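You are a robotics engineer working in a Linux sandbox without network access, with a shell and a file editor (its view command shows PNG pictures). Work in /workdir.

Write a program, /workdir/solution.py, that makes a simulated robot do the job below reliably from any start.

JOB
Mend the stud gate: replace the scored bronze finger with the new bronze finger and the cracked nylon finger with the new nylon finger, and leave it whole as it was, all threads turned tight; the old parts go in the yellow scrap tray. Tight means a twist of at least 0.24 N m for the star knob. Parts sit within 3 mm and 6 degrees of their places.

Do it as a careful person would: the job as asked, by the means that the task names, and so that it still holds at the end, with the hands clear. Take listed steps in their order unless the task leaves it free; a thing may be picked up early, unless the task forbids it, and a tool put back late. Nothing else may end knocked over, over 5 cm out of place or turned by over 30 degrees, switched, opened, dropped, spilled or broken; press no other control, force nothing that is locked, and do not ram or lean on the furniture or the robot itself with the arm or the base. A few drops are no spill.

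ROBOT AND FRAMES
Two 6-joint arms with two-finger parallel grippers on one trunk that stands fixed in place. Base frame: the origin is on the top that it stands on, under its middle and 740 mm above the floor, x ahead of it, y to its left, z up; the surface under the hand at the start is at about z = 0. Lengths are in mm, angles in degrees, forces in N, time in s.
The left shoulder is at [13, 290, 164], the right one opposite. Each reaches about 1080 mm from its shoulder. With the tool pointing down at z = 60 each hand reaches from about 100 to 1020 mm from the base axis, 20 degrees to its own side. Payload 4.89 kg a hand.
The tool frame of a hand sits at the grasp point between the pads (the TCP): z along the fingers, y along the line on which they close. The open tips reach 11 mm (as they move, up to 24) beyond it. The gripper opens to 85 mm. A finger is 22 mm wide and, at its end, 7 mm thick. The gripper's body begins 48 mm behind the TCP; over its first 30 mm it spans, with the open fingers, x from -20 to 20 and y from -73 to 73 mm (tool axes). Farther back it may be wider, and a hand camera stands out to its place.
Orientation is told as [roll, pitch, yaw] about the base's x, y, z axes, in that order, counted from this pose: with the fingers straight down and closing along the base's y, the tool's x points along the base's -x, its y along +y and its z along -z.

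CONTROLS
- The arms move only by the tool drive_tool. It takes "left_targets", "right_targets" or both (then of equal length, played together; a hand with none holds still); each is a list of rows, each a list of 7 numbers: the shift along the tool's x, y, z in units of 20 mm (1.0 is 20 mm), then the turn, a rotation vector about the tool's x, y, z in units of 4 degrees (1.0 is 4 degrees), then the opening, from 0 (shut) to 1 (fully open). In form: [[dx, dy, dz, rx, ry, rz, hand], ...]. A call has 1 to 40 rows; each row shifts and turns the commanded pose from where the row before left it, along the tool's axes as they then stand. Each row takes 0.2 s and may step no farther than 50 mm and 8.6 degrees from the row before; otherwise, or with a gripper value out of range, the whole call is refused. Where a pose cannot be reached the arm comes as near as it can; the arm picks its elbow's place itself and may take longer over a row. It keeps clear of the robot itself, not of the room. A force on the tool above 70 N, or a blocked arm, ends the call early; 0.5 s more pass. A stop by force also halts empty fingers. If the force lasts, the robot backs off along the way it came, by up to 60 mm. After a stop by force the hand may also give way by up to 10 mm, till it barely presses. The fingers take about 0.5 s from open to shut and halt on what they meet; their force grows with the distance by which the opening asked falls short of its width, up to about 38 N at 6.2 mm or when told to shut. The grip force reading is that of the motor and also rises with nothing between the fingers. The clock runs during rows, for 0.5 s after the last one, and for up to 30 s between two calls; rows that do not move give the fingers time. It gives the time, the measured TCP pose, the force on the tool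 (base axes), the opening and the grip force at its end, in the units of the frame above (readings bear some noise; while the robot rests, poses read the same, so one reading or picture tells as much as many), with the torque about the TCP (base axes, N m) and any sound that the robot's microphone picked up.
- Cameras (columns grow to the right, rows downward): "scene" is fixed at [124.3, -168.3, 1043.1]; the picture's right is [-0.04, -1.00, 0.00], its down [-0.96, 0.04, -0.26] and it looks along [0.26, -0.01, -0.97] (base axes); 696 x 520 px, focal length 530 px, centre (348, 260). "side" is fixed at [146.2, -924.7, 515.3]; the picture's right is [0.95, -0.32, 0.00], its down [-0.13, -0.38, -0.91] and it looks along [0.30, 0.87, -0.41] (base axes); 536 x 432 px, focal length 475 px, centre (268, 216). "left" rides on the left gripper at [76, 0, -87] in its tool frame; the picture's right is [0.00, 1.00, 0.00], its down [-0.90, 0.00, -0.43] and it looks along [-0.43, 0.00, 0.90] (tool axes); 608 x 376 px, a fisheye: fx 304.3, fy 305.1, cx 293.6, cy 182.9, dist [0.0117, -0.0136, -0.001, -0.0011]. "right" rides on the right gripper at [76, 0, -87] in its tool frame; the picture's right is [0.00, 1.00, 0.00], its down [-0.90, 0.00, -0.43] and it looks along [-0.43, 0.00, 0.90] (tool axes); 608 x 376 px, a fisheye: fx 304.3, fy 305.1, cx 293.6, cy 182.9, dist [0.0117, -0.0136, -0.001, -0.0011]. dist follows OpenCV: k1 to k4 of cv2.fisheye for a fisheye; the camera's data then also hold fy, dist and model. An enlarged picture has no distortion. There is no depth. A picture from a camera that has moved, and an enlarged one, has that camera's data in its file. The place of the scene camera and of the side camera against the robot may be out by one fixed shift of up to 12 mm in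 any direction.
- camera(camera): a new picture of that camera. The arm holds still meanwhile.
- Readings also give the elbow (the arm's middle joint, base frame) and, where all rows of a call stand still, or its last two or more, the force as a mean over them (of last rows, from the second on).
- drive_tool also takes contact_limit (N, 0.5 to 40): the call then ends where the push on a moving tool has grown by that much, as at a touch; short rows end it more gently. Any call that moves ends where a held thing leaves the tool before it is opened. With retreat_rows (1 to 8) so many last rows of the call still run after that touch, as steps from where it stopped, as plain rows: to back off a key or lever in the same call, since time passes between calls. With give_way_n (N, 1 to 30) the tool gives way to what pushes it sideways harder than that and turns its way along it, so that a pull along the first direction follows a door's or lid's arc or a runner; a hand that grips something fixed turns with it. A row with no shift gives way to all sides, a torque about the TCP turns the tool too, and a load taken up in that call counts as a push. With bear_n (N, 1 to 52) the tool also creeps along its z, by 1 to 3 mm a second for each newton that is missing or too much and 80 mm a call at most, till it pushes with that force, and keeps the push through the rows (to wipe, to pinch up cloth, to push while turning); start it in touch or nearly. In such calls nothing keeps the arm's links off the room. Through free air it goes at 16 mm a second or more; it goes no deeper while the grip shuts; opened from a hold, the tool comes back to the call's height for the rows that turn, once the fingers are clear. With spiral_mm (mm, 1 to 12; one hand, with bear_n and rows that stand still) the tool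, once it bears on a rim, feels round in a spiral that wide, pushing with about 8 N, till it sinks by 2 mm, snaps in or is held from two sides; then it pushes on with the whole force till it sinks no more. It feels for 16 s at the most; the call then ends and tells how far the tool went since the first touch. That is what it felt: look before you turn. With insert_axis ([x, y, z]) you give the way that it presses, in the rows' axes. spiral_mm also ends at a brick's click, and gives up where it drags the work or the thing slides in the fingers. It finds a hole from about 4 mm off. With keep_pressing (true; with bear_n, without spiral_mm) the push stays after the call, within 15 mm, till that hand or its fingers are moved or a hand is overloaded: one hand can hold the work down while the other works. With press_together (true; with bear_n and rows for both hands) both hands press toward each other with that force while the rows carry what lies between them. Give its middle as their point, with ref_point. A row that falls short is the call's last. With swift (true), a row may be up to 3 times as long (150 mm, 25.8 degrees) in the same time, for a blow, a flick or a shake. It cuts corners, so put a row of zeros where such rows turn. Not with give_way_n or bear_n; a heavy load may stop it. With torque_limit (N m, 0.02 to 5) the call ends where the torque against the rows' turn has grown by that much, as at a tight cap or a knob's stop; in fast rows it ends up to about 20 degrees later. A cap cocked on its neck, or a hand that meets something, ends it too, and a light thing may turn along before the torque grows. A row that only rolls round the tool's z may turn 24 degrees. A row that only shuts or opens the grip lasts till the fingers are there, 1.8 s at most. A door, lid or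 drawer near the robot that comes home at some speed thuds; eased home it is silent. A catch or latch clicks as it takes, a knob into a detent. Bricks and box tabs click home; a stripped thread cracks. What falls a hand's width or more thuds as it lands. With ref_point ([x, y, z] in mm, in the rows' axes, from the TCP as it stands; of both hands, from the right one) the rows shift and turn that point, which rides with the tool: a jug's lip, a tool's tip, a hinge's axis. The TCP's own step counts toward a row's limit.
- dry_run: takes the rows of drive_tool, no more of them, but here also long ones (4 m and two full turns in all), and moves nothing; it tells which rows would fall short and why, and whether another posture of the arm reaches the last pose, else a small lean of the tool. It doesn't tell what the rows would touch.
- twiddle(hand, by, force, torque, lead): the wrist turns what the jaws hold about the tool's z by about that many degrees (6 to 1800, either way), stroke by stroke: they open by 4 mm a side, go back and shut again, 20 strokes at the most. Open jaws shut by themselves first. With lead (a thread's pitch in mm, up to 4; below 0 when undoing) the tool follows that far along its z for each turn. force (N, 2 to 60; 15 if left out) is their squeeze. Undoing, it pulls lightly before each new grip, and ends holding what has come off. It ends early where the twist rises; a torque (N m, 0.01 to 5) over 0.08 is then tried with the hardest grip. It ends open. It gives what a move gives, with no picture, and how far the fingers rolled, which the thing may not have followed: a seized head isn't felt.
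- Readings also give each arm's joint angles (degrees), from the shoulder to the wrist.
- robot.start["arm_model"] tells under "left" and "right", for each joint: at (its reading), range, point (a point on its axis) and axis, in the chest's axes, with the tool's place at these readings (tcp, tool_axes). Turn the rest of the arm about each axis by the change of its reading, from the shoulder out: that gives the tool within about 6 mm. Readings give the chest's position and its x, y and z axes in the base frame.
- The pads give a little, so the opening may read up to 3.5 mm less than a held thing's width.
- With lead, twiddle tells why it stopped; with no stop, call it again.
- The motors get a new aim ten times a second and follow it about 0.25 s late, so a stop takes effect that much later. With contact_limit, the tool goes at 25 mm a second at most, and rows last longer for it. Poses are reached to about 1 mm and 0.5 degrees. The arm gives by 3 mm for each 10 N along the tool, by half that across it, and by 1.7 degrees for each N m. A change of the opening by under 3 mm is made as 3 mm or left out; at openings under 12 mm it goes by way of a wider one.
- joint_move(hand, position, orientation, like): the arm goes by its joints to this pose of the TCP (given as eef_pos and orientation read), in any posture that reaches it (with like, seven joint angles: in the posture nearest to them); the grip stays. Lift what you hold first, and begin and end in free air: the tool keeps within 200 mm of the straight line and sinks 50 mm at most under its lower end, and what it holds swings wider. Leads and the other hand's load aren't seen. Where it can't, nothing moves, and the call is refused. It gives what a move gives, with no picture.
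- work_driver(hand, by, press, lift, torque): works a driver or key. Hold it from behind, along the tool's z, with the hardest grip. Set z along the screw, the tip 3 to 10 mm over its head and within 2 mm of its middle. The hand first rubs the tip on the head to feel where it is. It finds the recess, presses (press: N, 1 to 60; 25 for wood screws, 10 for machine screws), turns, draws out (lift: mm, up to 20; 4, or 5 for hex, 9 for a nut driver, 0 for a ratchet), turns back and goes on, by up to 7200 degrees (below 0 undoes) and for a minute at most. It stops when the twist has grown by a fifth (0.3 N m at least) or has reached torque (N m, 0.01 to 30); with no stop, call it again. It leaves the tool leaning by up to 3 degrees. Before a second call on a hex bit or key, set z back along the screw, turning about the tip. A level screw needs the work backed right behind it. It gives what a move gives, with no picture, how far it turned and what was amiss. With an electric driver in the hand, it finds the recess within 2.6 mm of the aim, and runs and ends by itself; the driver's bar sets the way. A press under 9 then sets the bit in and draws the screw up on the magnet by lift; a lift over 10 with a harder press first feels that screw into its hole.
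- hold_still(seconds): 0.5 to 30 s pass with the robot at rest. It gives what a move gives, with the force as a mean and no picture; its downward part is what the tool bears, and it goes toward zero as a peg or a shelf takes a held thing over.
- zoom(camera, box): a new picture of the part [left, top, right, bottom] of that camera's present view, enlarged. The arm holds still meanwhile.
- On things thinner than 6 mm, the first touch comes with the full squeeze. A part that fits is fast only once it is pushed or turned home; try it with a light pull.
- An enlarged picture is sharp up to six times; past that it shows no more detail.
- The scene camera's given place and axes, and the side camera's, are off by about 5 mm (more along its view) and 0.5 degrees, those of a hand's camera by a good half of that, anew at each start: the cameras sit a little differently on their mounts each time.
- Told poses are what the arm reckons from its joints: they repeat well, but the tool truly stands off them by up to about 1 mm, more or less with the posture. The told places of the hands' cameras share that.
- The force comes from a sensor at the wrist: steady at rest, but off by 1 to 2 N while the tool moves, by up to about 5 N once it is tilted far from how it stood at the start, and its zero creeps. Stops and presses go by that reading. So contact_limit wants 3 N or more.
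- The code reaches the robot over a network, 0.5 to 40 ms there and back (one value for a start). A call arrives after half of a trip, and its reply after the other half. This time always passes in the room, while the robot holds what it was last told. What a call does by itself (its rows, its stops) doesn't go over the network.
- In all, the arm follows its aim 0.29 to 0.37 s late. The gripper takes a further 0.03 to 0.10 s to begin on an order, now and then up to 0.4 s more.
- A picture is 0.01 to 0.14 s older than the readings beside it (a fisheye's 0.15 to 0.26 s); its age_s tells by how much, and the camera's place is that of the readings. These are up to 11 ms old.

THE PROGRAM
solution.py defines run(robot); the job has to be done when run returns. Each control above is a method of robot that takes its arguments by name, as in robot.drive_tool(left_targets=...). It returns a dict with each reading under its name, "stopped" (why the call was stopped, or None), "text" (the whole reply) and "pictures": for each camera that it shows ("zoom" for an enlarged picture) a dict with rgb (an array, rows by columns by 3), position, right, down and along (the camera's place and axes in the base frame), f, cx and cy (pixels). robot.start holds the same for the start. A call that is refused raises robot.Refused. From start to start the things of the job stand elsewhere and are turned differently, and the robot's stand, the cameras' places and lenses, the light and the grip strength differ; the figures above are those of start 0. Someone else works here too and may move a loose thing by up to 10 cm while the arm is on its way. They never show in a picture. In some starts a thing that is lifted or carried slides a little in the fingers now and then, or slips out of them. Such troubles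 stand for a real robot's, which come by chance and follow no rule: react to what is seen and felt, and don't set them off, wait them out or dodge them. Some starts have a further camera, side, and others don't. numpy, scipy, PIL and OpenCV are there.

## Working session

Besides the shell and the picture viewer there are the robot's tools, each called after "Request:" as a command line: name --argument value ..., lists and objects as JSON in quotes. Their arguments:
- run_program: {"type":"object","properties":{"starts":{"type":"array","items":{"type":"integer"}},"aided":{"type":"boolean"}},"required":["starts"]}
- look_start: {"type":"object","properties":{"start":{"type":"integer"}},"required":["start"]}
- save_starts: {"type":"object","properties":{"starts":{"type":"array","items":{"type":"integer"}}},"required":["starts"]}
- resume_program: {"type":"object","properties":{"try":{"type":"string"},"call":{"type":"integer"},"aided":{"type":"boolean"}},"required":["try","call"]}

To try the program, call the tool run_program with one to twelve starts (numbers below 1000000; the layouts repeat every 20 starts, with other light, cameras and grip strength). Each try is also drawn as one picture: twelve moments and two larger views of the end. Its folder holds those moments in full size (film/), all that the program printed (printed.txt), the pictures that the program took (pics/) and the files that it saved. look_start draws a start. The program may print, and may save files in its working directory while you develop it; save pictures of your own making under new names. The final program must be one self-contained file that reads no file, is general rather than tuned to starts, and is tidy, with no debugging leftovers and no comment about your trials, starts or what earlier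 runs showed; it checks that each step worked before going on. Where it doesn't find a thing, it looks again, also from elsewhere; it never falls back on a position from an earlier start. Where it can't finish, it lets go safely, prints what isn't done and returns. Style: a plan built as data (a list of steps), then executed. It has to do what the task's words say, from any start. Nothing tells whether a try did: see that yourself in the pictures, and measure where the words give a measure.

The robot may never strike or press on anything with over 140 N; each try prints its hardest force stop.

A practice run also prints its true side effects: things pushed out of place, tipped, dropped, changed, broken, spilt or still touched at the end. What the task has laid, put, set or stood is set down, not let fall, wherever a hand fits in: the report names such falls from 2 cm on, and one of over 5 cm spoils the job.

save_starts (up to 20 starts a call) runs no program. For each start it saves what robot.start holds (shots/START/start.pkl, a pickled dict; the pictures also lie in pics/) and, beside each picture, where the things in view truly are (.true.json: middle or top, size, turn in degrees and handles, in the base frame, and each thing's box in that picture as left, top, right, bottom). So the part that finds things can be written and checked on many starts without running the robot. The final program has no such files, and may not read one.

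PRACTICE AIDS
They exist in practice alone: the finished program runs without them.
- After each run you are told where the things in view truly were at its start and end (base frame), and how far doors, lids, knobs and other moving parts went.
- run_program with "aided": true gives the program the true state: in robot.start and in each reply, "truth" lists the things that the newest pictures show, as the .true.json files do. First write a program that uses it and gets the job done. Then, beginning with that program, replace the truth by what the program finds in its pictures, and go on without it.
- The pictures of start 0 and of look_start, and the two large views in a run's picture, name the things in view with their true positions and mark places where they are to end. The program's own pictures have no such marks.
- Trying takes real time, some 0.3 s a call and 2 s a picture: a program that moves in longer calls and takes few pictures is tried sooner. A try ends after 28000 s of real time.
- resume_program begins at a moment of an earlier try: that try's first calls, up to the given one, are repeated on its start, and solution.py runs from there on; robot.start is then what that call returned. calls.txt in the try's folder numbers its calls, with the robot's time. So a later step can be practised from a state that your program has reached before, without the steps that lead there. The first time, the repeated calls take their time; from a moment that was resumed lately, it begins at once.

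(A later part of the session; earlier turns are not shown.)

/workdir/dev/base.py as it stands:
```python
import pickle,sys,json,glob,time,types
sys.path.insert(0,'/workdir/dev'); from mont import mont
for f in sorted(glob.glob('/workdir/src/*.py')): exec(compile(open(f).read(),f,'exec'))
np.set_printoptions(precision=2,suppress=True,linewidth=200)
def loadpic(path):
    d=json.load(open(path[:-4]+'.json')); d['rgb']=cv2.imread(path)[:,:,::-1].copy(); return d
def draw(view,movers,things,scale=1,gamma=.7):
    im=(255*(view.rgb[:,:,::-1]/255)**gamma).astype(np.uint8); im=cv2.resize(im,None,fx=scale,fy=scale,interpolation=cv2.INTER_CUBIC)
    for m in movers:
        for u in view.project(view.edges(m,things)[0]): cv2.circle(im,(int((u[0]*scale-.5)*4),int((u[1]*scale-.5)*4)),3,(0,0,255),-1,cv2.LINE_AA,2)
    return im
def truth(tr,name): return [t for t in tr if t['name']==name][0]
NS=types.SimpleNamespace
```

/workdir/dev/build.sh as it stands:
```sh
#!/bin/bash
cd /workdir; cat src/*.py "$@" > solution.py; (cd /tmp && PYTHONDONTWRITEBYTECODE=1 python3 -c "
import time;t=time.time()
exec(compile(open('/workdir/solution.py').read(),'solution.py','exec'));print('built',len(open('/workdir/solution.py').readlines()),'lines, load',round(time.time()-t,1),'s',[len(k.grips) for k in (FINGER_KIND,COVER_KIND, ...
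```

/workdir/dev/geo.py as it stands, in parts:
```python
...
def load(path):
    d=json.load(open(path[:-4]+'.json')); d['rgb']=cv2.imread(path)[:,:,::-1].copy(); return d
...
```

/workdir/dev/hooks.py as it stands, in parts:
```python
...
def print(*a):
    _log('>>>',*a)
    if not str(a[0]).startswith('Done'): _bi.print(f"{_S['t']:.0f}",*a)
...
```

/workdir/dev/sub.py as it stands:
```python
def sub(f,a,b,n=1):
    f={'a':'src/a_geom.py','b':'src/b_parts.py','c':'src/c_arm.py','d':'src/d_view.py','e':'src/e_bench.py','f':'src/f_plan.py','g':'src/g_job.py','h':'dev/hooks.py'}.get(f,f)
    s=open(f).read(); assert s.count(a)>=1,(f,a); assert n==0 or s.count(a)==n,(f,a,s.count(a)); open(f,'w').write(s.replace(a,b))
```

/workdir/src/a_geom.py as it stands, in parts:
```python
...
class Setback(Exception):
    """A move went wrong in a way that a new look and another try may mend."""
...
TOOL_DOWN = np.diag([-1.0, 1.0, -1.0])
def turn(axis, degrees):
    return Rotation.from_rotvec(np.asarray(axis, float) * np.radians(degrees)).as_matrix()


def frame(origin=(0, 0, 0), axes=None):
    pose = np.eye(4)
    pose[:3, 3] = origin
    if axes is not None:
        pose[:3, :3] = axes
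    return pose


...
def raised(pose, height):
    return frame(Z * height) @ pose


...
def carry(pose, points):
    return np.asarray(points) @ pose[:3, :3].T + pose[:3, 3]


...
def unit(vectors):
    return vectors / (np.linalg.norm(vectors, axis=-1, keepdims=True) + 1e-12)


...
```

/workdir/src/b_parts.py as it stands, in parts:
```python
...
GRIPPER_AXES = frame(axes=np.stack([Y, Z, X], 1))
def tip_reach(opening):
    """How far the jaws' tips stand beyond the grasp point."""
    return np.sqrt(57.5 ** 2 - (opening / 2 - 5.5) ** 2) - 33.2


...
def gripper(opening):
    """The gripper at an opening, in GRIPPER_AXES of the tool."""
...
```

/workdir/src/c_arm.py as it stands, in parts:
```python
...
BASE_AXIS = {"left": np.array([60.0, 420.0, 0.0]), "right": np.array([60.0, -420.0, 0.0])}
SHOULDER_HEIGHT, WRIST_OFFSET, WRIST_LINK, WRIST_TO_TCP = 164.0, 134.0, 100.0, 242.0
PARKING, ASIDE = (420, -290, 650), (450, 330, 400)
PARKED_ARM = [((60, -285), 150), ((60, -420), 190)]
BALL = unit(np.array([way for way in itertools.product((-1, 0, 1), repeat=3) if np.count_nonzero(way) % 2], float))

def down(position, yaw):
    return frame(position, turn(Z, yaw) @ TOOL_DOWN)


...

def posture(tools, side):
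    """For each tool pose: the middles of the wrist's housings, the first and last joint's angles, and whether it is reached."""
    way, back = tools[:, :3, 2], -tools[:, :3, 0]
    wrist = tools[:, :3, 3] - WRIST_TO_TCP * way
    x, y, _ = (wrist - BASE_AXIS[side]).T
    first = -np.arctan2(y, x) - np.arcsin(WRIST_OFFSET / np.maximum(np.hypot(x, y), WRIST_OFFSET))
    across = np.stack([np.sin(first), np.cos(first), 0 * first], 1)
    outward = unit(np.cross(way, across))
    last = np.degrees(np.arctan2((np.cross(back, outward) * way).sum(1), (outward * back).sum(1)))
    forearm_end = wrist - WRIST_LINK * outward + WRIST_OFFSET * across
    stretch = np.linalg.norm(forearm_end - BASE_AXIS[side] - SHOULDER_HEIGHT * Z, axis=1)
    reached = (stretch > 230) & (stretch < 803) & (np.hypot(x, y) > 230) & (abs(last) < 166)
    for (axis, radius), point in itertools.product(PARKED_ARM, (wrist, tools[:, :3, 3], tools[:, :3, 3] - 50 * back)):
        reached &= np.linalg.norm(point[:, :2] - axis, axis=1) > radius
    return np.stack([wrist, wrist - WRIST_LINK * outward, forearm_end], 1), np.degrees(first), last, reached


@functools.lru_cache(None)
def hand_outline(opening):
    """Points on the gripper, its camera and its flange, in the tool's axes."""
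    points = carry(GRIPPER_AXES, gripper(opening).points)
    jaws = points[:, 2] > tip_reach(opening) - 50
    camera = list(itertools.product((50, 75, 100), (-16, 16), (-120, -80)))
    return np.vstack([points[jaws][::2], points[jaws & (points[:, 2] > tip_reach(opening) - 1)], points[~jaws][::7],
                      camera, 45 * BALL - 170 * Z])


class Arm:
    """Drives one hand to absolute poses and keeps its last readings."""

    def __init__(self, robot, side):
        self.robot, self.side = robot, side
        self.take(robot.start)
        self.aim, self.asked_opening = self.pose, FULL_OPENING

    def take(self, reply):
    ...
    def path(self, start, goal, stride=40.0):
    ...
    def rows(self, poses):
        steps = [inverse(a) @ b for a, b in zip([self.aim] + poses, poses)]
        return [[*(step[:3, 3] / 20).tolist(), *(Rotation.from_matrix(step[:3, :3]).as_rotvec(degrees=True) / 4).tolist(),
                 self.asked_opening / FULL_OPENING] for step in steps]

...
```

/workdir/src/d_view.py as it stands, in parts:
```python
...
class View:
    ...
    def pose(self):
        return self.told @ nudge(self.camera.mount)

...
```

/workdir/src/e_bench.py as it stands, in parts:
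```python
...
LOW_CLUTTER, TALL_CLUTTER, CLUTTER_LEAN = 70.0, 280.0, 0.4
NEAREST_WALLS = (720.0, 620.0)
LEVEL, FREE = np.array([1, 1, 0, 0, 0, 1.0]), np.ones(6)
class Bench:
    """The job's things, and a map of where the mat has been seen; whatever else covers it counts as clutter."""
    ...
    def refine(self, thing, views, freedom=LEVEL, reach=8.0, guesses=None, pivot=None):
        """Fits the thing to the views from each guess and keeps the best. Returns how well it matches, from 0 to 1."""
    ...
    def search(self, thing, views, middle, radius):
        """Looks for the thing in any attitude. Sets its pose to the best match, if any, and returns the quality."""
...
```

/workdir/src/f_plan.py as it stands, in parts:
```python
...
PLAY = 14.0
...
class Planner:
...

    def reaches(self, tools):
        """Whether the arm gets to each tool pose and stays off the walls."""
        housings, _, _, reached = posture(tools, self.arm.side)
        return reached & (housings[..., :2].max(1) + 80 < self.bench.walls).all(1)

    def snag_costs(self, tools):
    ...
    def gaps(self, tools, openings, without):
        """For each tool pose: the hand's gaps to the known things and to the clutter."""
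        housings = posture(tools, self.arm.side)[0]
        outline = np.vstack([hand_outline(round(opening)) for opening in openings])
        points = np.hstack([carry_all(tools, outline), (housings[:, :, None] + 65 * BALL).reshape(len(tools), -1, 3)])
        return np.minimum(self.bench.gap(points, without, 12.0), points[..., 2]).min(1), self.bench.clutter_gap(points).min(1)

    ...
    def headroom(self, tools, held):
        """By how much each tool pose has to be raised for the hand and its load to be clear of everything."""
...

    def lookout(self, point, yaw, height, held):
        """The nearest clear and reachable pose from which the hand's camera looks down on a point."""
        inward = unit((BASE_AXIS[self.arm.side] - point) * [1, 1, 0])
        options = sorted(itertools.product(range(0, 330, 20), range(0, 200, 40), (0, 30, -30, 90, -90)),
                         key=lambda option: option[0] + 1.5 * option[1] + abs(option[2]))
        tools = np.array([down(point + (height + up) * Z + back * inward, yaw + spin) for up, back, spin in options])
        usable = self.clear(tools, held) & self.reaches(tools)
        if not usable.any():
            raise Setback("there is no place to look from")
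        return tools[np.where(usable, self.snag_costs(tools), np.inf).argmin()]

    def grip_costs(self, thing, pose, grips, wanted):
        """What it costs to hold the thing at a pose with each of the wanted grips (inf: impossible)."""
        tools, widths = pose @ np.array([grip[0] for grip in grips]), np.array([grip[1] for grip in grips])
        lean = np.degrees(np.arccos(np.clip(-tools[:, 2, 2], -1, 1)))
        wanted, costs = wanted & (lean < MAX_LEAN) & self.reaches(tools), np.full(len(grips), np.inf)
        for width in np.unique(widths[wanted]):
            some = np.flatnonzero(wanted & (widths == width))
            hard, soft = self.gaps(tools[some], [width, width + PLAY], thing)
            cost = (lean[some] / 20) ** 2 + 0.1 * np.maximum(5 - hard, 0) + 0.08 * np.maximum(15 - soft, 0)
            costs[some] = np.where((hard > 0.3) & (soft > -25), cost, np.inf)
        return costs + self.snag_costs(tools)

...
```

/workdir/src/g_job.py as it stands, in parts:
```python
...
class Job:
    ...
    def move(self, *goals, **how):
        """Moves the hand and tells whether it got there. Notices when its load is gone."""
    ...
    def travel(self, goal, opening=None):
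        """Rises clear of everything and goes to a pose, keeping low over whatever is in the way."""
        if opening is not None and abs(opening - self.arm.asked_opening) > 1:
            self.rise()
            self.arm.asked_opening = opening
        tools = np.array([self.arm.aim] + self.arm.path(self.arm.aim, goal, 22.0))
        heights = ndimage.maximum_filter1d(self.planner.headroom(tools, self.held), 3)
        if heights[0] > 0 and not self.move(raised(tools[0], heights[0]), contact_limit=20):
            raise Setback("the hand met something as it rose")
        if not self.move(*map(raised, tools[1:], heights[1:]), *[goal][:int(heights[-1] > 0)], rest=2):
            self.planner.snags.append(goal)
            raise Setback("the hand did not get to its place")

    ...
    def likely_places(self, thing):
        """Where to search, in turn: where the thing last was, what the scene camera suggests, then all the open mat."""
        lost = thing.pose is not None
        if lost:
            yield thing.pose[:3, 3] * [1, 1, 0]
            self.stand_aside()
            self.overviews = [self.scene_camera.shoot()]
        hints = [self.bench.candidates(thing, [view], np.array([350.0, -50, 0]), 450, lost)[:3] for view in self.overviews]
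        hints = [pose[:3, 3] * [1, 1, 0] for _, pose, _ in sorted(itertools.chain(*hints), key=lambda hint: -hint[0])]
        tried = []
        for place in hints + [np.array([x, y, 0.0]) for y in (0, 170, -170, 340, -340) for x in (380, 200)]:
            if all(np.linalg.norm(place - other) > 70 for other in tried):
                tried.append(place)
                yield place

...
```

Request:
resume_program --try "runs/016_start21" --call 38

```text
start 21: the program ran to its end; ended at 80 s after 2 calls; force stops 0; side effects: none; picture: runs/017_start21/film.png
truly, at the start (base frame, mm): new bronze finger middle [281.0, 23.0, 10.0], turned 177.0 degrees; new nylon finger middle [229.0, -86.0, 10.0], turned 96.0 degrees; gate cover middle [330.0, -180.0, 48.0], turned -90.0 degrees; star knob middle [330.0, -180.0, 72.0], turned -90.0 degrees; scored bronze finger middle [321.0, -154.0, 40.0], turned -90.0 degrees; cracked nylon finger middle [321.0, -206.0, 40.0], turned -90.0 degrees; gate scrap top [345.0, -385.0, 4.0], turned -90.0 degrees; orange valve middle [385.0, -585.0, 24.0], turned -89.0 degrees; stud gate leaflet middle [588.0, -296.0, 133.0], turned -82.0 degrees; red valve middle [385.0, -643.0, 24.0], turned -87.0 degrees; tape measure middle [470.0, 243.0, 33.0], turned -85.0 degrees; yellow scrap tray middle [345.0, -385.0, 15.0], turned -90.0 degrees; white valve middle [263.0, -585.0, 24.0], turned -95.0 degrees; yellow valve middle [385.0, -701.0, 24.0], turned -85.0 degrees; green valve middle [263.0, -643.0, 24.0], turned -93.0 degrees; blue valve middle [263.0, -701.0, 24.0], turned -91.0 degrees
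truly, at the end (base frame, mm): new bronze finger middle [281.0, 23.0, 10.0], turned 177.0 degrees; new nylon finger middle [229.0, -86.0, 10.0], turned 96.0 degrees; gate cover middle [330.0, -180.0, 48.0], turned -90.0 degrees; star knob middle [330.0, -180.0, 72.0], turned -90.0 degrees; scored bronze finger middle [321.0, -154.0, 40.0], turned -90.0 degrees; cracked nylon finger middle [321.0, -206.0, 40.0], turned -90.0 degrees; gate scrap top [345.0, -385.0, 4.0], turned -90.0 degrees; torch middle [130.0, 83.0, 22.0], turned -100.0 degrees; tape measure middle [470.0, 243.0, 33.0], turned -85.0 degrees
time_s: 80.0
left_eef_pos: [191.3, 54.0, 160.2]
left_orientation: [0.1, -0.2, -85.3]
left_ft_force: [-0.2, 0.7, 0.1]
left_torque: [-0.11, 0.0, 0.0]
left_opening: 85.0
left_finger_force: 0.0
left_joint angles: [50.1, -11.5, 0.0, 128.6, 117.3, 90.0, -35.2]
left_elbow: [-0.0, 481.1, 579.9]
right_eef_pos: [419.9, -290.4, 649.5]
right_orientation: [-0.2, -0.1, 0.1]
right_ft_force: [-0.6, -0.3, 0.0]
right_torque: [0.05, -0.09, 0.0]
right_opening: 85.0
right_finger_force: 0.0
right_joint angles: [-0.6, 1.2, 0.0, 38.3, 39.6, 90.2, -0.7]
right_elbow: [69.0, -412.9, 589.0]
left joints allow a turn about the tool's z of: [140.0, -210.0]
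the left forearm leant on something, up to 49 N
chest position: [0.2, -0.2, 164.2]
chest axes: [[1.0, 0.0, 0.0], [0.0, 1.0, 0.0], [0.0, 0.0, 1.0]]
stops so far: 1
stopped in row 10 (left hand): the arm was blocked (forearm on something outside); the commanded pose is now the measured one
```

```bash
cd /workdir && cat runs/017_start21/printed.txt | cut -c1-400; ls runs/017_start21/pics/*png | tail -3;  python3 -c "
import cv2,numpy as np,glob
ims=[cv2.imread(f) for f in sorted(glob.glob('runs/017_start21/pics/*png'))[-2:]]
cv2.imwrite('/tmp/m.jpg',np.hstack([cv2.resize(i,(600,470)) for i in ims]))"
```

```text
time_s: 80.0
left_eef_pos: [191.3, 54.0, 160.2]
left_orientation: [0.1, -0.2, -85.3]
left_ft_force: [-0.2, 0.7, 0.1]
left_torque: [-0.11, 0.0, 0.0]
left_opening: 85.0
left_finger_force: 0.0
left_joint angles: [50.1, -11.5, 0.0, 128.6, 117.3, 90.0, -35.2]
left_elbow: [-0.0, 481.1, 579.9]
right_eef_pos: [419.9, -290.4, 649.5]
right_orientation: [-0.2, -0.1, 0.1]
right_ft_force: [-0.6, -0.3, 0.0]
right_torque: [0.05, -0.09, 0.0]
right_opening: 85.0
right_finger_force: 0.0
right_joint angles: [-0.6, 1.2, 0.0, 38.3, 39.6, 90.2, -0.7]
right_elbow: [69.0, -412.9, 589.0]
left joints allow a turn about the tool's z of: [140.0, -210.0]
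the left forearm leant on something, up to 49 N
chest position: [0.2, -0.2, 164.2]
chest axes: [[1.0, 0.0, 0.0], [0.0, 1.0, 0.0], [0.0, 0.0, 1.0]]
stops so far: 1
stopped in row 10 (left hand): the arm was blocked (forearm on something outside); the commanded pose is now the measured one
runs/017_start21/pics/050_scene.png
runs/017_start21/pics/051_side.png
```

View /tmp/m.jpg

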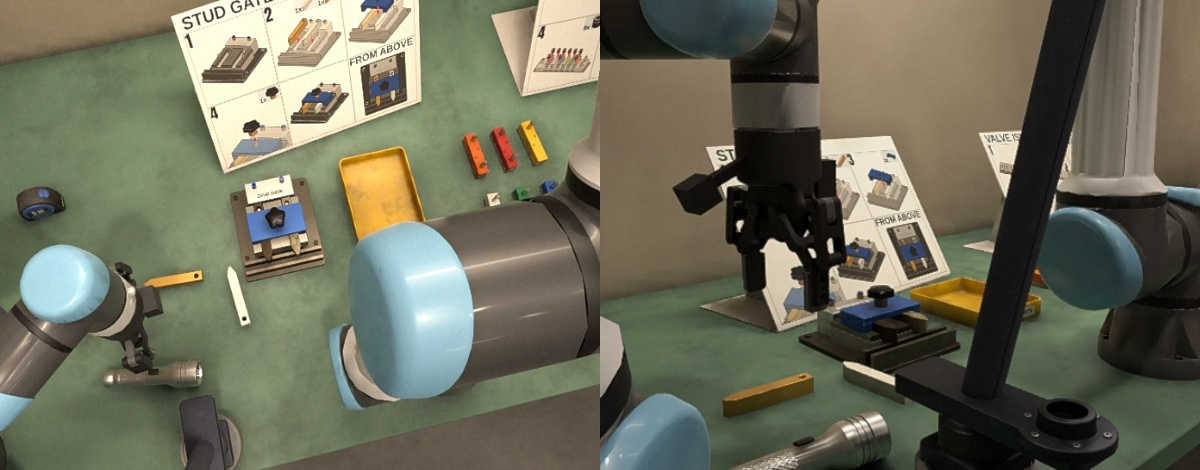

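```bash
cd /workdir && cat > dev/probe1.py <<'EOF'

def run(robot):
    b=Arm(robot,'right')
    d=np.array([-.5,.866,0]); 
    g=frame([420,-290,650],turn(np.cross(-Z,d),55)@turn(Z,120)@TOOL_DOWN)
    print(b.move(g,rest=2),b.pose)
    robot.camera(camera='right')
    robot.zoom(camera='right',box=[170,40,450,280])
EOF
dev/build.sh dev/probe1.py
```

```text
built 1194 lines, load 1.6 s [2196, 704, 1536] 127
```

Request:
resume_program --try "runs/016_start21" --call 38

```text
start 21: the program ran to its end; ended at 86 s after 3 calls; force stops 0; side effects: none; picture: runs/018_start21/film.png
truly, at the start (base frame, mm): new bronze finger middle [281.0, 23.0, 10.0], turned 177.0 degrees; new nylon finger middle [229.0, -86.0, 10.0], turned 96.0 degrees; gate cover middle [330.0, -180.0, 48.0], turned -90.0 degrees; star knob middle [330.0, -180.0, 72.0], turned -90.0 degrees; scored bronze finger middle [321.0, -154.0, 40.0], turned -90.0 degrees; cracked nylon finger middle [321.0, -206.0, 40.0], turned -90.0 degrees; gate scrap top [345.0, -385.0, 4.0], turned -90.0 degrees; orange valve middle [385.0, -585.0, 24.0], turned -89.0 degrees; stud gate leaflet middle [588.0, -296.0, 133.0], turned -82.0 degrees; red valve middle [385.0, -643.0, 24.0], turned -87.0 degrees; tape measure middle [470.0, 243.0, 33.0], turned -85.0 degrees; yellow scrap tray middle [345.0, -385.0, 15.0], turned -90.0 degrees; white valve middle [263.0, -585.0, 24.0], turned -95.0 degrees; yellow valve middle [385.0, -701.0, 24.0], turned -85.0 degrees; green valve middle [263.0, -643.0, 24.0], turned -93.0 degrees; blue valve middle [263.0, -701.0, 24.0], turned -91.0 degrees
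truly, at the end (base frame, mm): new bronze finger middle [281.0, 23.0, 10.0], turned 177.0 degrees; new nylon finger middle [229.0, -86.0, 10.0], turned 96.0 degrees; gate cover middle [330.0, -180.0, 48.0], turned -90.0 degrees; star knob middle [330.0, -180.0, 72.0], turned -90.0 degrees; scored bronze finger middle [321.0, -154.0, 40.0], turned -90.0 degrees; cracked nylon finger middle [321.0, -206.0, 40.0], turned -90.0 degrees; gate scrap top [345.0, -385.0, 4.0], turned -90.0 degrees; torch middle [130.0, 83.0, 22.0], turned -100.0 degrees; tape measure middle [470.0, 243.0, 33.0], turned -85.0 degrees
True [[ 2.85356784e-01 -8.66740672e-01 -4.09062481e-01  4.19900000e+02]
 [-4.94252448e-01 -4.98758072e-01  7.12007656e-01 -2.90500000e+02]
 [-8.21149209e-01 -9.96082578e-04 -5.70712698e-01  6.49300000e+02]
 [ 0.00000000e+00  0.00000000e+00  0.00000000e+00  1.00000000e+00]]
```

```bash
cd /workdir && cat runs/018_start21/printed.txt | cut -c1-400;  python3 -c "
import cv2,numpy as np,glob
ims=[cv2.imread(f) for f in sorted(glob.glob('runs/018_start21/pics/*png'))[-2:]]
cv2.imwrite('/tmp/m.jpg',np.hstack([cv2.resize(i,(int(i.shape[1]*500/i.shape[0]),500)) for i in ims]))"
```

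```text
True [[ 2.85356784e-01 -8.66740672e-01 -4.09062481e-01  4.19900000e+02]
 [-4.94252448e-01 -4.98758072e-01  7.12007656e-01 -2.90500000e+02]
 [-8.21149209e-01 -9.96082578e-04 -5.70712698e-01  6.49300000e+02]
 [ 0.00000000e+00  0.00000000e+00  0.00000000e+00  1.00000000e+00]]
```

View /tmp/m.jpg

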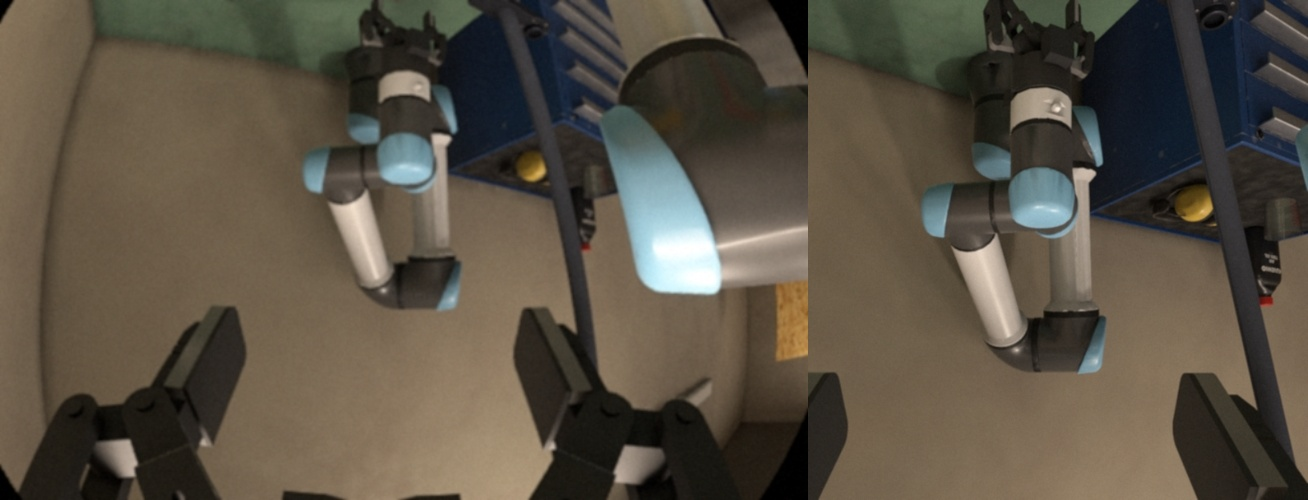

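```bash
cd /workdir && cat > /tmp/a.py <<'EOF'
exec(open('dev/base.py').read())
f=sorted(glob.glob('runs/018_start21/pics/*zoom.png'))[-1]; p=loadpic(f); k=p['rgb'].shape[0]/500
def ray(u,v): return np.array(p['right'])*((u-808)*k-p['cx'])/p['f']+np.array(p['down'])*(v*k-p['cy'])/p['f']+np.array(p['along'])
o=np.array(p['position'])
for u,v in [(830,57),(900,76),(965,95)]: r=ray(u,v); print('mat edge',o-r*o[2]/r[2])
for u,v in [(1093,214),(1300,240)]: r=ray(u,v); print('chest at wall',o+r*(535-o[1])/r[1])
r=ray(1093,214); z=(o+r*(535-o[1])/r[1])[2]; r=ray(1243,143); print('front corner',o+r*(z-o[2])/r[2])
d=pickle.load(open('shots/0/start.pkl','rb')); print([(j['at'],j['range']) for j in d['arm_model']['left']['joints']] if 'joints' in d['arm_model']['left'] else d['arm_model']['left'])
EOF
python3 /tmp/a.py; cat > dev/probe2.py <<'EOF'

import re,pickle
def run(robot):
    a=Arm(robot,'left'); a.asked_opening=40
    a.move(raised(a.pose,100),down([400,100,300],0))
    for z in (25,180):
        for yaw in (0,-90,-180,80):
            line=[]
            for tgt in [(60,420),(200,480),(0,200),(0,20)]:
                s=np.array([400,100,z]); d=unit(np.r_[tgt,z]-s)
                poses=[down([400,100,300],yaw/2),down(s,yaw)]+[down(s+d*12*k,yaw) for k in range(1,39)]
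                t=robot.dry_run(left_targets=a.rows(poses))['text']
                m=re.search(r'\(row (\d+): ([^;]*)',t)
                p=poses[int(m.group(1))-2] if m else poses[-1]
                h=posture(p[None],'left')
                line.append(f"({p[0,3]:.0f},{p[1,3]:.0f}) s{np.linalg.norm(h[0][0,2]-[60,420,164]):.0f} j6 {h[2][0]:.0f} {m and m.group(2)[-14:]}|")
            print(z,yaw,*line)
EOF
dev/build.sh dev/probe2.py
```

```text
mat edge [391.41 555.22   0.  ]
mat edge [249.97 544.89   0.  ]
mat edge [ 99.26 539.     0.  ]
chest at wall [-268.82  535.    226.59]
chest at wall [-1238.93   535.     156.16]
front corner [-262.85   93.07  226.59]
{'at': [20.07, 18.7, 0.01, 78.12, 96.85, 89.99, 20.08], 'range': [[-170.0, 170.0], [-95.0, 112.0], [0.0, 0.0], [2.0, 164.0], [-66.0, 273.0], [-170.0, 170.0], [-175.0, 175.0]], 'point': [[60.0, 420.0, 0.0], [12.6, 290.4, 0.0], [12.6, 290.4, 0.0], [185.6, 366.7, 402.6], [551.1, 233.1, 356.1], [507.6, 113.8, 356.1], [601.5, 79.4, 256.2]], 'axis': [[0.0, 0.0, -1.0], [0.3432, 0.9393, 0.0], [0.0, 0.0, 0.0], [0.3432, 0.9393, 0.0], [-0.3432, -0.9393, 0.0], [0.9393, -0.3432, 0.0007], [-0.0006, 0.0004, 1.0]], 'slides': [False, False, False, False, False, False, False], 'tcp': [601.6, 79.4, 114.1], 'tool_axes': [[-1.0, -0.0001, -0.0006], [-0.0002, 1.0, -0.0004], [0.0006, -0.0004, -1.0]]}
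built 1203 lines, load 1.6 s [2196, 704, 1536] 127
```

Request:
resume_program --try "runs/016_start20" --call 4

```text
start 20: the program ran to its end; ended at 9 s after 33 calls; force stops 0; side effects: none; picture: runs/019_start20/film.png
truly, at the start (base frame, mm): new bronze finger middle [286.0, 42.0, 10.0], turned -103.0 degrees; new nylon finger middle [421.0, 129.0, 10.0], turned 147.0 degrees; gate cover middle [330.0, -80.0, 48.0], turned -90.0 degrees; star knob middle [330.0, -80.0, 72.0], turned -90.0 degrees; scored bronze finger middle [320.0, -54.0, 40.0], turned -90.0 degrees; cracked nylon finger middle [320.0, -106.0, 40.0], turned -90.0 degrees; gate scrap top [345.0, -285.0, 4.0], turned -90.0 degrees; stud gate leaflet middle [639.0, -188.0, 133.0], turned -82.0 degrees; tape measure middle [470.0, 343.0, 33.0], turned -85.0 degrees; yellow scrap tray middle [345.0, -285.0, 15.0], turned -90.0 degrees; orange valve middle [385.0, -485.0, 24.0], turned -89.0 degrees; red valve middle [385.0, -543.0, 24.0], turned -87.0 degrees; white valve middle [263.0, -485.0, 24.0], turned -95.0 degrees
truly, at the end (base frame, mm): new bronze finger middle [286.0, 42.0, 10.0], turned -103.0 degrees; new nylon finger middle [421.0, 129.0, 10.0], turned 147.0 degrees; gate cover middle [330.0, -80.0, 48.0], turned -90.0 degrees; star knob middle [330.0, -80.0, 72.0], turned -90.0 degrees; scored bronze finger middle [320.0, -54.0, 40.0], turned -90.0 degrees; cracked nylon finger middle [320.0, -106.0, 40.0], turned -90.0 degrees; gate scrap top [345.0, -285.0, 4.0], turned -90.0 degrees; tape measure middle [470.0, 343.0, 33.0], turned -85.0 degrees; torch middle [130.0, 183.0, 22.0], turned -100.0 degrees; stud gate leaflet middle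 [639.0, -188.0, 133.0], turned -82.0 degrees
25 0 (243,248) s152 j6 11 e robot's body| (288,312) s153 j6 -7 e robot's body| (109,173) s153 j6 47 e robot's body| (71,34) s282 j6 68 e robot's body|
25 -90 (243,248) s152 j6 -79 e robot's body| (288,312) s153 j6 -97 e robot's body| (109,173) s153 j6 -43 e robot's body| (106,41) s277 j6 -27 e robot's body|
25 -180 (243,248) s152 j6 -169 e robot's body| (311,270) s190 j6 -176  the shoulder)| (109,173) s153 j6 -133 e robot's body| (71,34) s282 j6 -112 e robot's body|
25 80 (243,248) s152 j6 91 e robot's body| (288,312) s153 j6 73 e robot's body| (109,173) s153 j6 127 e robot's body| (94,39) s278 j6 144 e robot's body|
180 0 (182,306) s258 j6 -10 e robot's body| (249,387) s261 j6 -34 e robot's body| (-42,211) s273 j6 81 None| (59,32) s369 j6 70 e robot's body|
180 -90 (199,289) s260 j6 -91 e robot's body| (249,387) s261 j6 -124 e robot's body| (-42,211) s273 j6 -9 None| (47,29) s371 j6 -18 e robot's body|
180 -180 (216,273) s267 j6 -175  the shoulder)| (311,270) s303 j6 -176  the shoulder)| (-42,211) s273 j6 -99 None| (35,27) s374 j6 -106 e robot's body|
180 80 (199,289) s260 j6 79 e robot's body| (244,397) s259 j6 41 e robot's body| (-42,211) s273 j6 161 None| (35,27) s374 j6 154 e robot's body|
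```

```bash
cd /workdir && python3 - <<'EOF'
exec(open('dev/sub.py').read())
s=open('src/c_arm.py').read()
a=s.index('def posture'); b=s.index('class Arm')
s=s[:a]+'''def posture(tools, side):
    """For each tool pose: the wrist's three joints and the elbow, the first and last joint's angles, and whether it is reached."""
    way, back, shoulder = tools[:, :3, 2], -tools[:, :3, 0], BASE_AXIS[side] + SHOULDER_HEIGHT * Z
    wrist = tools[:, :3, 3] - WRIST_TO_TCP * way
    x, y, _ = (wrist - shoulder).T
    first = -np.arctan2(y, x) - np.arcsin(WRIST_OFFSET / np.maximum(np.hypot(x, y), WRIST_OFFSET))
    across = np.stack([np.sin(first), np.cos(first), 0 * first], 1)
    outward = unit(np.cross(way, across))
    last = np.degrees(np.arctan2((np.cross(back, outward) * way).sum(1), (outward * back).sum(1)))
    forearm_end = wrist - WRIST_LINK * outward + WRIST_OFFSET * across
    stretch, chord = np.linalg.norm(forearm_end - shoulder, axis=1), unit(forearm_end - shoulder)
    along = np.clip((UPPER_ARM ** 2 - FOREARM ** 2 + stretch ** 2) / (2 * stretch), -UPPER_ARM, UPPER_ARM)[:, None]
    elbow = shoulder + along * chord + np.sqrt(UPPER_ARM ** 2 - along ** 2) * np.cross(chord, across)
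    reached = (stretch > 165) & (stretch < 803) & (np.hypot(x, y) > 255) & (abs(last) < 166)
    return np.stack([wrist, wrist - WRIST_LINK * outward, forearm_end, elbow], 1), np.degrees(first), last, reached


@functools.lru_cache(None)
def hand_outline(opening):
    """Points on the gripper, its camera and its flange, in the tool's axes."""
    points, jaw, tip = carry(GRIPPER_AXES, gripper(opening).points), opening / 2, tip_reach(opening)
    jaws = points[:, 2] > tip - 50
    tips = list(itertools.product(np.linspace(-11, 11, 5), (-jaw - 7.5, -jaw, jaw, jaw + 7.5), [tip]))
    camera = list(itertools.product((50, 75, 100), (-16, 16), (-120, -80)))
    return np.vstack([tips, points[jaws & (points[:, 2] < tip - 1)][::2], points[~jaws][::7], camera, 45 * BALL - 170 * Z])


'''+s[b:]
open('src/c_arm.py','w').write(s)
sub('c','SHOULDER_HEIGHT, WRIST_OFFSET, WRIST_LINK, WRIST_TO_TCP = 164.0, 134.0, 100.0, 242.0','SHOULDER_HEIGHT, UPPER_ARM, FOREARM, WRIST_OFFSET, WRIST_LINK, WRIST_TO_TCP = 164.0, 425.0, 392.0, 134.0, 100.0, 242.0')
sub('c','''PARKING, ASIDE = (420, -290, 650), (450, 330, 400)
PARKED_ARM = [((60, -285), 150), ((60, -420), 190)]
''','''PARKING, ASIDE, MIDDLE = (420, -290, 650), (450, 260, 400), np.array([380.0, -50.0, 0.0])
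ROBOT_COLUMNS = [((60, -285), 150), ((60, -420), 190), ((25, 0), 100), ((60, 420), 200)]
''')
sub('e','NEAREST_WALLS = (720.0, 620.0)','NEAREST_WALLS = (720.0, 520.0)')
sub('f','''    def reaches(self, tools):
        """Whether the arm gets to each tool pose and stays off the walls."""
        housings, _, _, reached = posture(tools, self.arm.side)
        return reached & (housings[..., :2].max(1) + 80 < self.bench.walls).all(1)
''','''    def has_room(self, tools):
        """Whether the arm stays off the walls, and the hand off the robot's mast and arm bases, at each tool pose."""
        joints = posture(tools, self.arm.side)[0][..., :2]
        room = ((joints + [[70], [70], [75], [60]]).max(1) < self.bench.walls).all(1)
        hand = np.stack([joints[:, 0], tools[:, :2, 3], tools[:, :2, 3] + 50 * tools[:, :2, 0]])
        for axis, radius in ROBOT_COLUMNS:
            room &= np.linalg.norm(hand - axis, axis=2).min(0) > radius
        return room

    def reaches(self, tools):
        return posture(tools, self.arm.side)[3] & self.has_room(tools)
''')
sub('f','housings = posture(tools, self.arm.side)[0]\n','housings = posture(tools, self.arm.side)[0][:, :3]\n')
sub('f','''    def lookout(self''','''    def course(self, goal, held):
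        """Poses from the hand's place to a goal, raised over what is in the way and bent where the arm lacks room."""
        tools = np.array([self.arm.aim] + self.arm.path(self.arm.aim, goal, 22.0))
        for _ in range(15):
            heights = ndimage.maximum_filter1d(self.headroom(tools, held), 3)
            course = np.array(list(map(raised, tools, heights)))
            cramped = 1 + np.flatnonzero(~self.has_room(course)[1:-1])
            if not len(cramped):
                return course
            tools[cramped, :3, 3] += 12 * unit((MIDDLE - tools[cramped, :3, 3]) * [1, 1, 0])
        self.snags.append(goal)
        raise Setback("the arm has no room on its way")

    def lookout(self''')
sub('f','''        inward = unit((BASE_AXIS[self.arm.side] - point) * [1, 1, 0])
''','''        inward = unit((MIDDLE - point) * [1, 1, 0])
''')
sub('f','[width, width + PLAY], thing)','[width, width + PLAY + 4], thing)')
sub('g','''        tools = np.array([self.arm.aim] + self.arm.path(self.arm.aim, goal, 22.0))
        heights = ndimage.maximum_filter1d(self.planner.headroom(tools, self.held), 3)
        if heights[0] > 0 and not self.move(raised(tools[0], heights[0]), contact_limit=20):
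            raise Setback("the hand met something as it rose")
        if not self.move(*map(raised, tools[1:], heights[1:]), *[goal][:int(heights[-1] > 0)], rest=2):
''','''        first, *course = self.planner.course(goal, self.held)
        if first[2, 3] > self.arm.aim[2, 3] and not self.move(first, contact_limit=20):
            raise Setback("the hand met something as it rose")
        if not self.move(*course, goal, rest=1):
''')
sub('g','np.array([350.0, -50, 0])','MIDDLE')
EOF
dev/build.sh dev/hooks.py; cat > /tmp/a.py <<'EOF'
exec(open('dev/base.py').read())
for s in range(20):
    d=pickle.load(open(f'shots/{s}/start.pkl','rb'))
    a=Arm(NS(start=d),'left'); pl=Planner(Bench([]),a)
    t={x['name']:x for f in glob.glob(f'shots/{s}/pics/*.true.json') for x in (lambda j:j if isinstance(j,list) else j['things'])(json.load(open(f)))}
    P=np.array(a.path(raised(a.pose,420-a.pose[2,3]),down(ASIDE,0)))
    out=[s,d['left_eef_pos'],(posture(a.pose[None],'left')[0][0,3]-d['left_elbow']).round(),pl.has_room(P).all()]
    for n in ('new bronze finger','new nylon finger'):
        c=np.array(t[n]['centre']); 
        out.append([int(posture(down(c+h*Z,0)[None],'left')[0][0,3,1]) for h in (24,80,160)]+[int(pl.reaches(np.array([down(c+h*Z,y) for y in range(-180,180,30)])).sum()) for h in (24,80)])
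    print(*out)
EOF
python3 /tmp/a.py
```

```text
0 built 1286 lines, load 1.5 s [2196, 704, 1536] 129
0 [601.6, 79.5, 278.0] [ 2.  6. -1.] True [370, 404, 440, 11, 11] [384, 402, 422, 11, 11]
1 [474.3, -23.4, 269.4] [ 4.  5. -0.] True [360, 394, 430, 11, 11] [295, 328, 366, 11, 11]
2 [593.8, 42.6, 282.8] [ 2.  7. -0.] True [418, 438, 457, 11, 11] [362, 391, 422, 11, 11]
3 [644.8, 91.4, 278.0] [ 3.  7. -0.] True [356, 379, 404, 11, 11] [414, 454, 492, 11, 11]
4 [551.2, 104.4, 312.8] [3. 6. 0.] True [394, 411, 428, 11, 11] [324, 349, 377, 11, 11]
5 [533.3, 174.4, 354.4] [1. 7. 1.] True [349, 377, 407, 11, 11] [404, 420, 436, 11, 11]
6 [546.4, 126.9, 293.2] [2. 6. 0.] True [343, 383, 425, 11, 11] [351, 375, 401, 11, 11]
7 [641.4, 87.1, 267.7] [ 2.  7. -0.] True [397, 440, 481, 11, 11] [359, 383, 409, 11, 11]
8 [553.3, 90.9, 293.7] [ 2.  7. -0.] True [378, 397, 417, 11, 11] [389, 423, 457, 11, 11]
9 [533.6, 173.1, 318.0] [1. 7. 0.] True [445, 470, 489, 11, 0] [366, 394, 423, 11, 11]
10 [554.4, 85.8, 339.8] [ 3.  7. -1.] True [386, 428, 468, 11, 11] [408, 441, 472, 11, 11]
11 [558.7, 53.9, 357.4] [ 2.  6. -0.] True [317, 338, 362, 11, 11] [345, 383, 423, 11, 11]
12 [385.2, -51.6, 338.4] [6. 5. 0.] True [334, 361, 390, 11, 11] [280, 316, 356, 10, 10]
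13 [460.8, 114.9, 373.6] [ 3.  6. -0.] True [421, 427, 433, 11, 11] [371, 416, 461, 11, 11]
14 [603.3, 136.1, 292.3] [ 2.  7. -0.] True [409, 437, 464, 11, 11] [359, 385, 413, 11, 11]
15 [529.1, 187.0, 346.7] [ 1.  7. -0.] True [324, 342, 363, 11, 11] [420, 429, 438, 11, 11]
16 [610.0, 244.8, 310.5] [ 0.  7. -0.] True [384, 402, 421, 11, 11] [428, 444, 458, 11, 11]
17 [387.8, -20.9, 366.4] [ 4.  6. -0.] True [281, 303, 329, 11, 11] [316, 348, 384, 11, 11]
18 [546.6, 123.3, 321.2] [2. 7. 0.] True [393, 419, 446, 11, 11] [357, 401, 446, 11, 11]
19 [560.8, 12.6, 301.4] [4. 6. 0.] True [409, 440, 471, 11, 11] [336, 358, 383, 11, 11]
```

```bash
cd /workdir && sed -n 71,78p runs/016_start21/log.txt | cut -c1-170; ls runs/016_start21/*.pkl runs/016_start21/ov13*;  python3 -c "
import cv2,numpy as np,glob
a=cv2.imread('runs/016_start21/ov133_search.jpg'); b=cv2.imread(sorted(glob.glob('runs/016_start21/ov13*refine.jpg'))[0])
cv2.imwrite('/tmp/m.jpg',np.hstack([a[60:400,100:500],a[60:400,708:1108],b[60:400,100:500],b[60:400,708:1108]]))"
```

```text
 449.6 #137    refine scored bronze finger x2 q=0.76 col=0.92 [325.4 -156.0 38.8] yaw -0.6 up [0.2 52.7 22.6] TRUE d[4.4 -2.0 -1.2] yaw 0 tilt 0 0.0s
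 449.6 #137  >>> Trying again: there is no way to move the scored bronze finger.
 449.6 #137  locate scored bronze finger
 454.8 #141    refine scored bronze finger x2 q=0.75 col=0.92 [325.4 -156.0 38.5] yaw -0.6 up [0.3 52.7 22.6] TRUE d[4.4 -2.0 -1.5] yaw 0 tilt 0 0.0s
 454.8 #141  >>> Trying again: there is no way to move the scored bronze finger.
 454.8 #141  locate scored bronze finger
 460.0 #145    refine scored bronze finger x2 q=0.76 col=0.92 [325.3 -156.0 38.6] yaw -0.5 up [-0.0 52.7 22.6] TRUE d[4.3 -2.0 -1.4] yaw 0 tilt 0 0.0s
 460.0 #145  >>> Trying again: there is no way to move the scored bronze finger.
runs/016_start21/ov133_search.jpg
runs/016_start21/ov137_refine.jpg
runs/016_start21/search107.pkl
runs/016_start21/search120.pkl
runs/016_start21/search133.pkl
```

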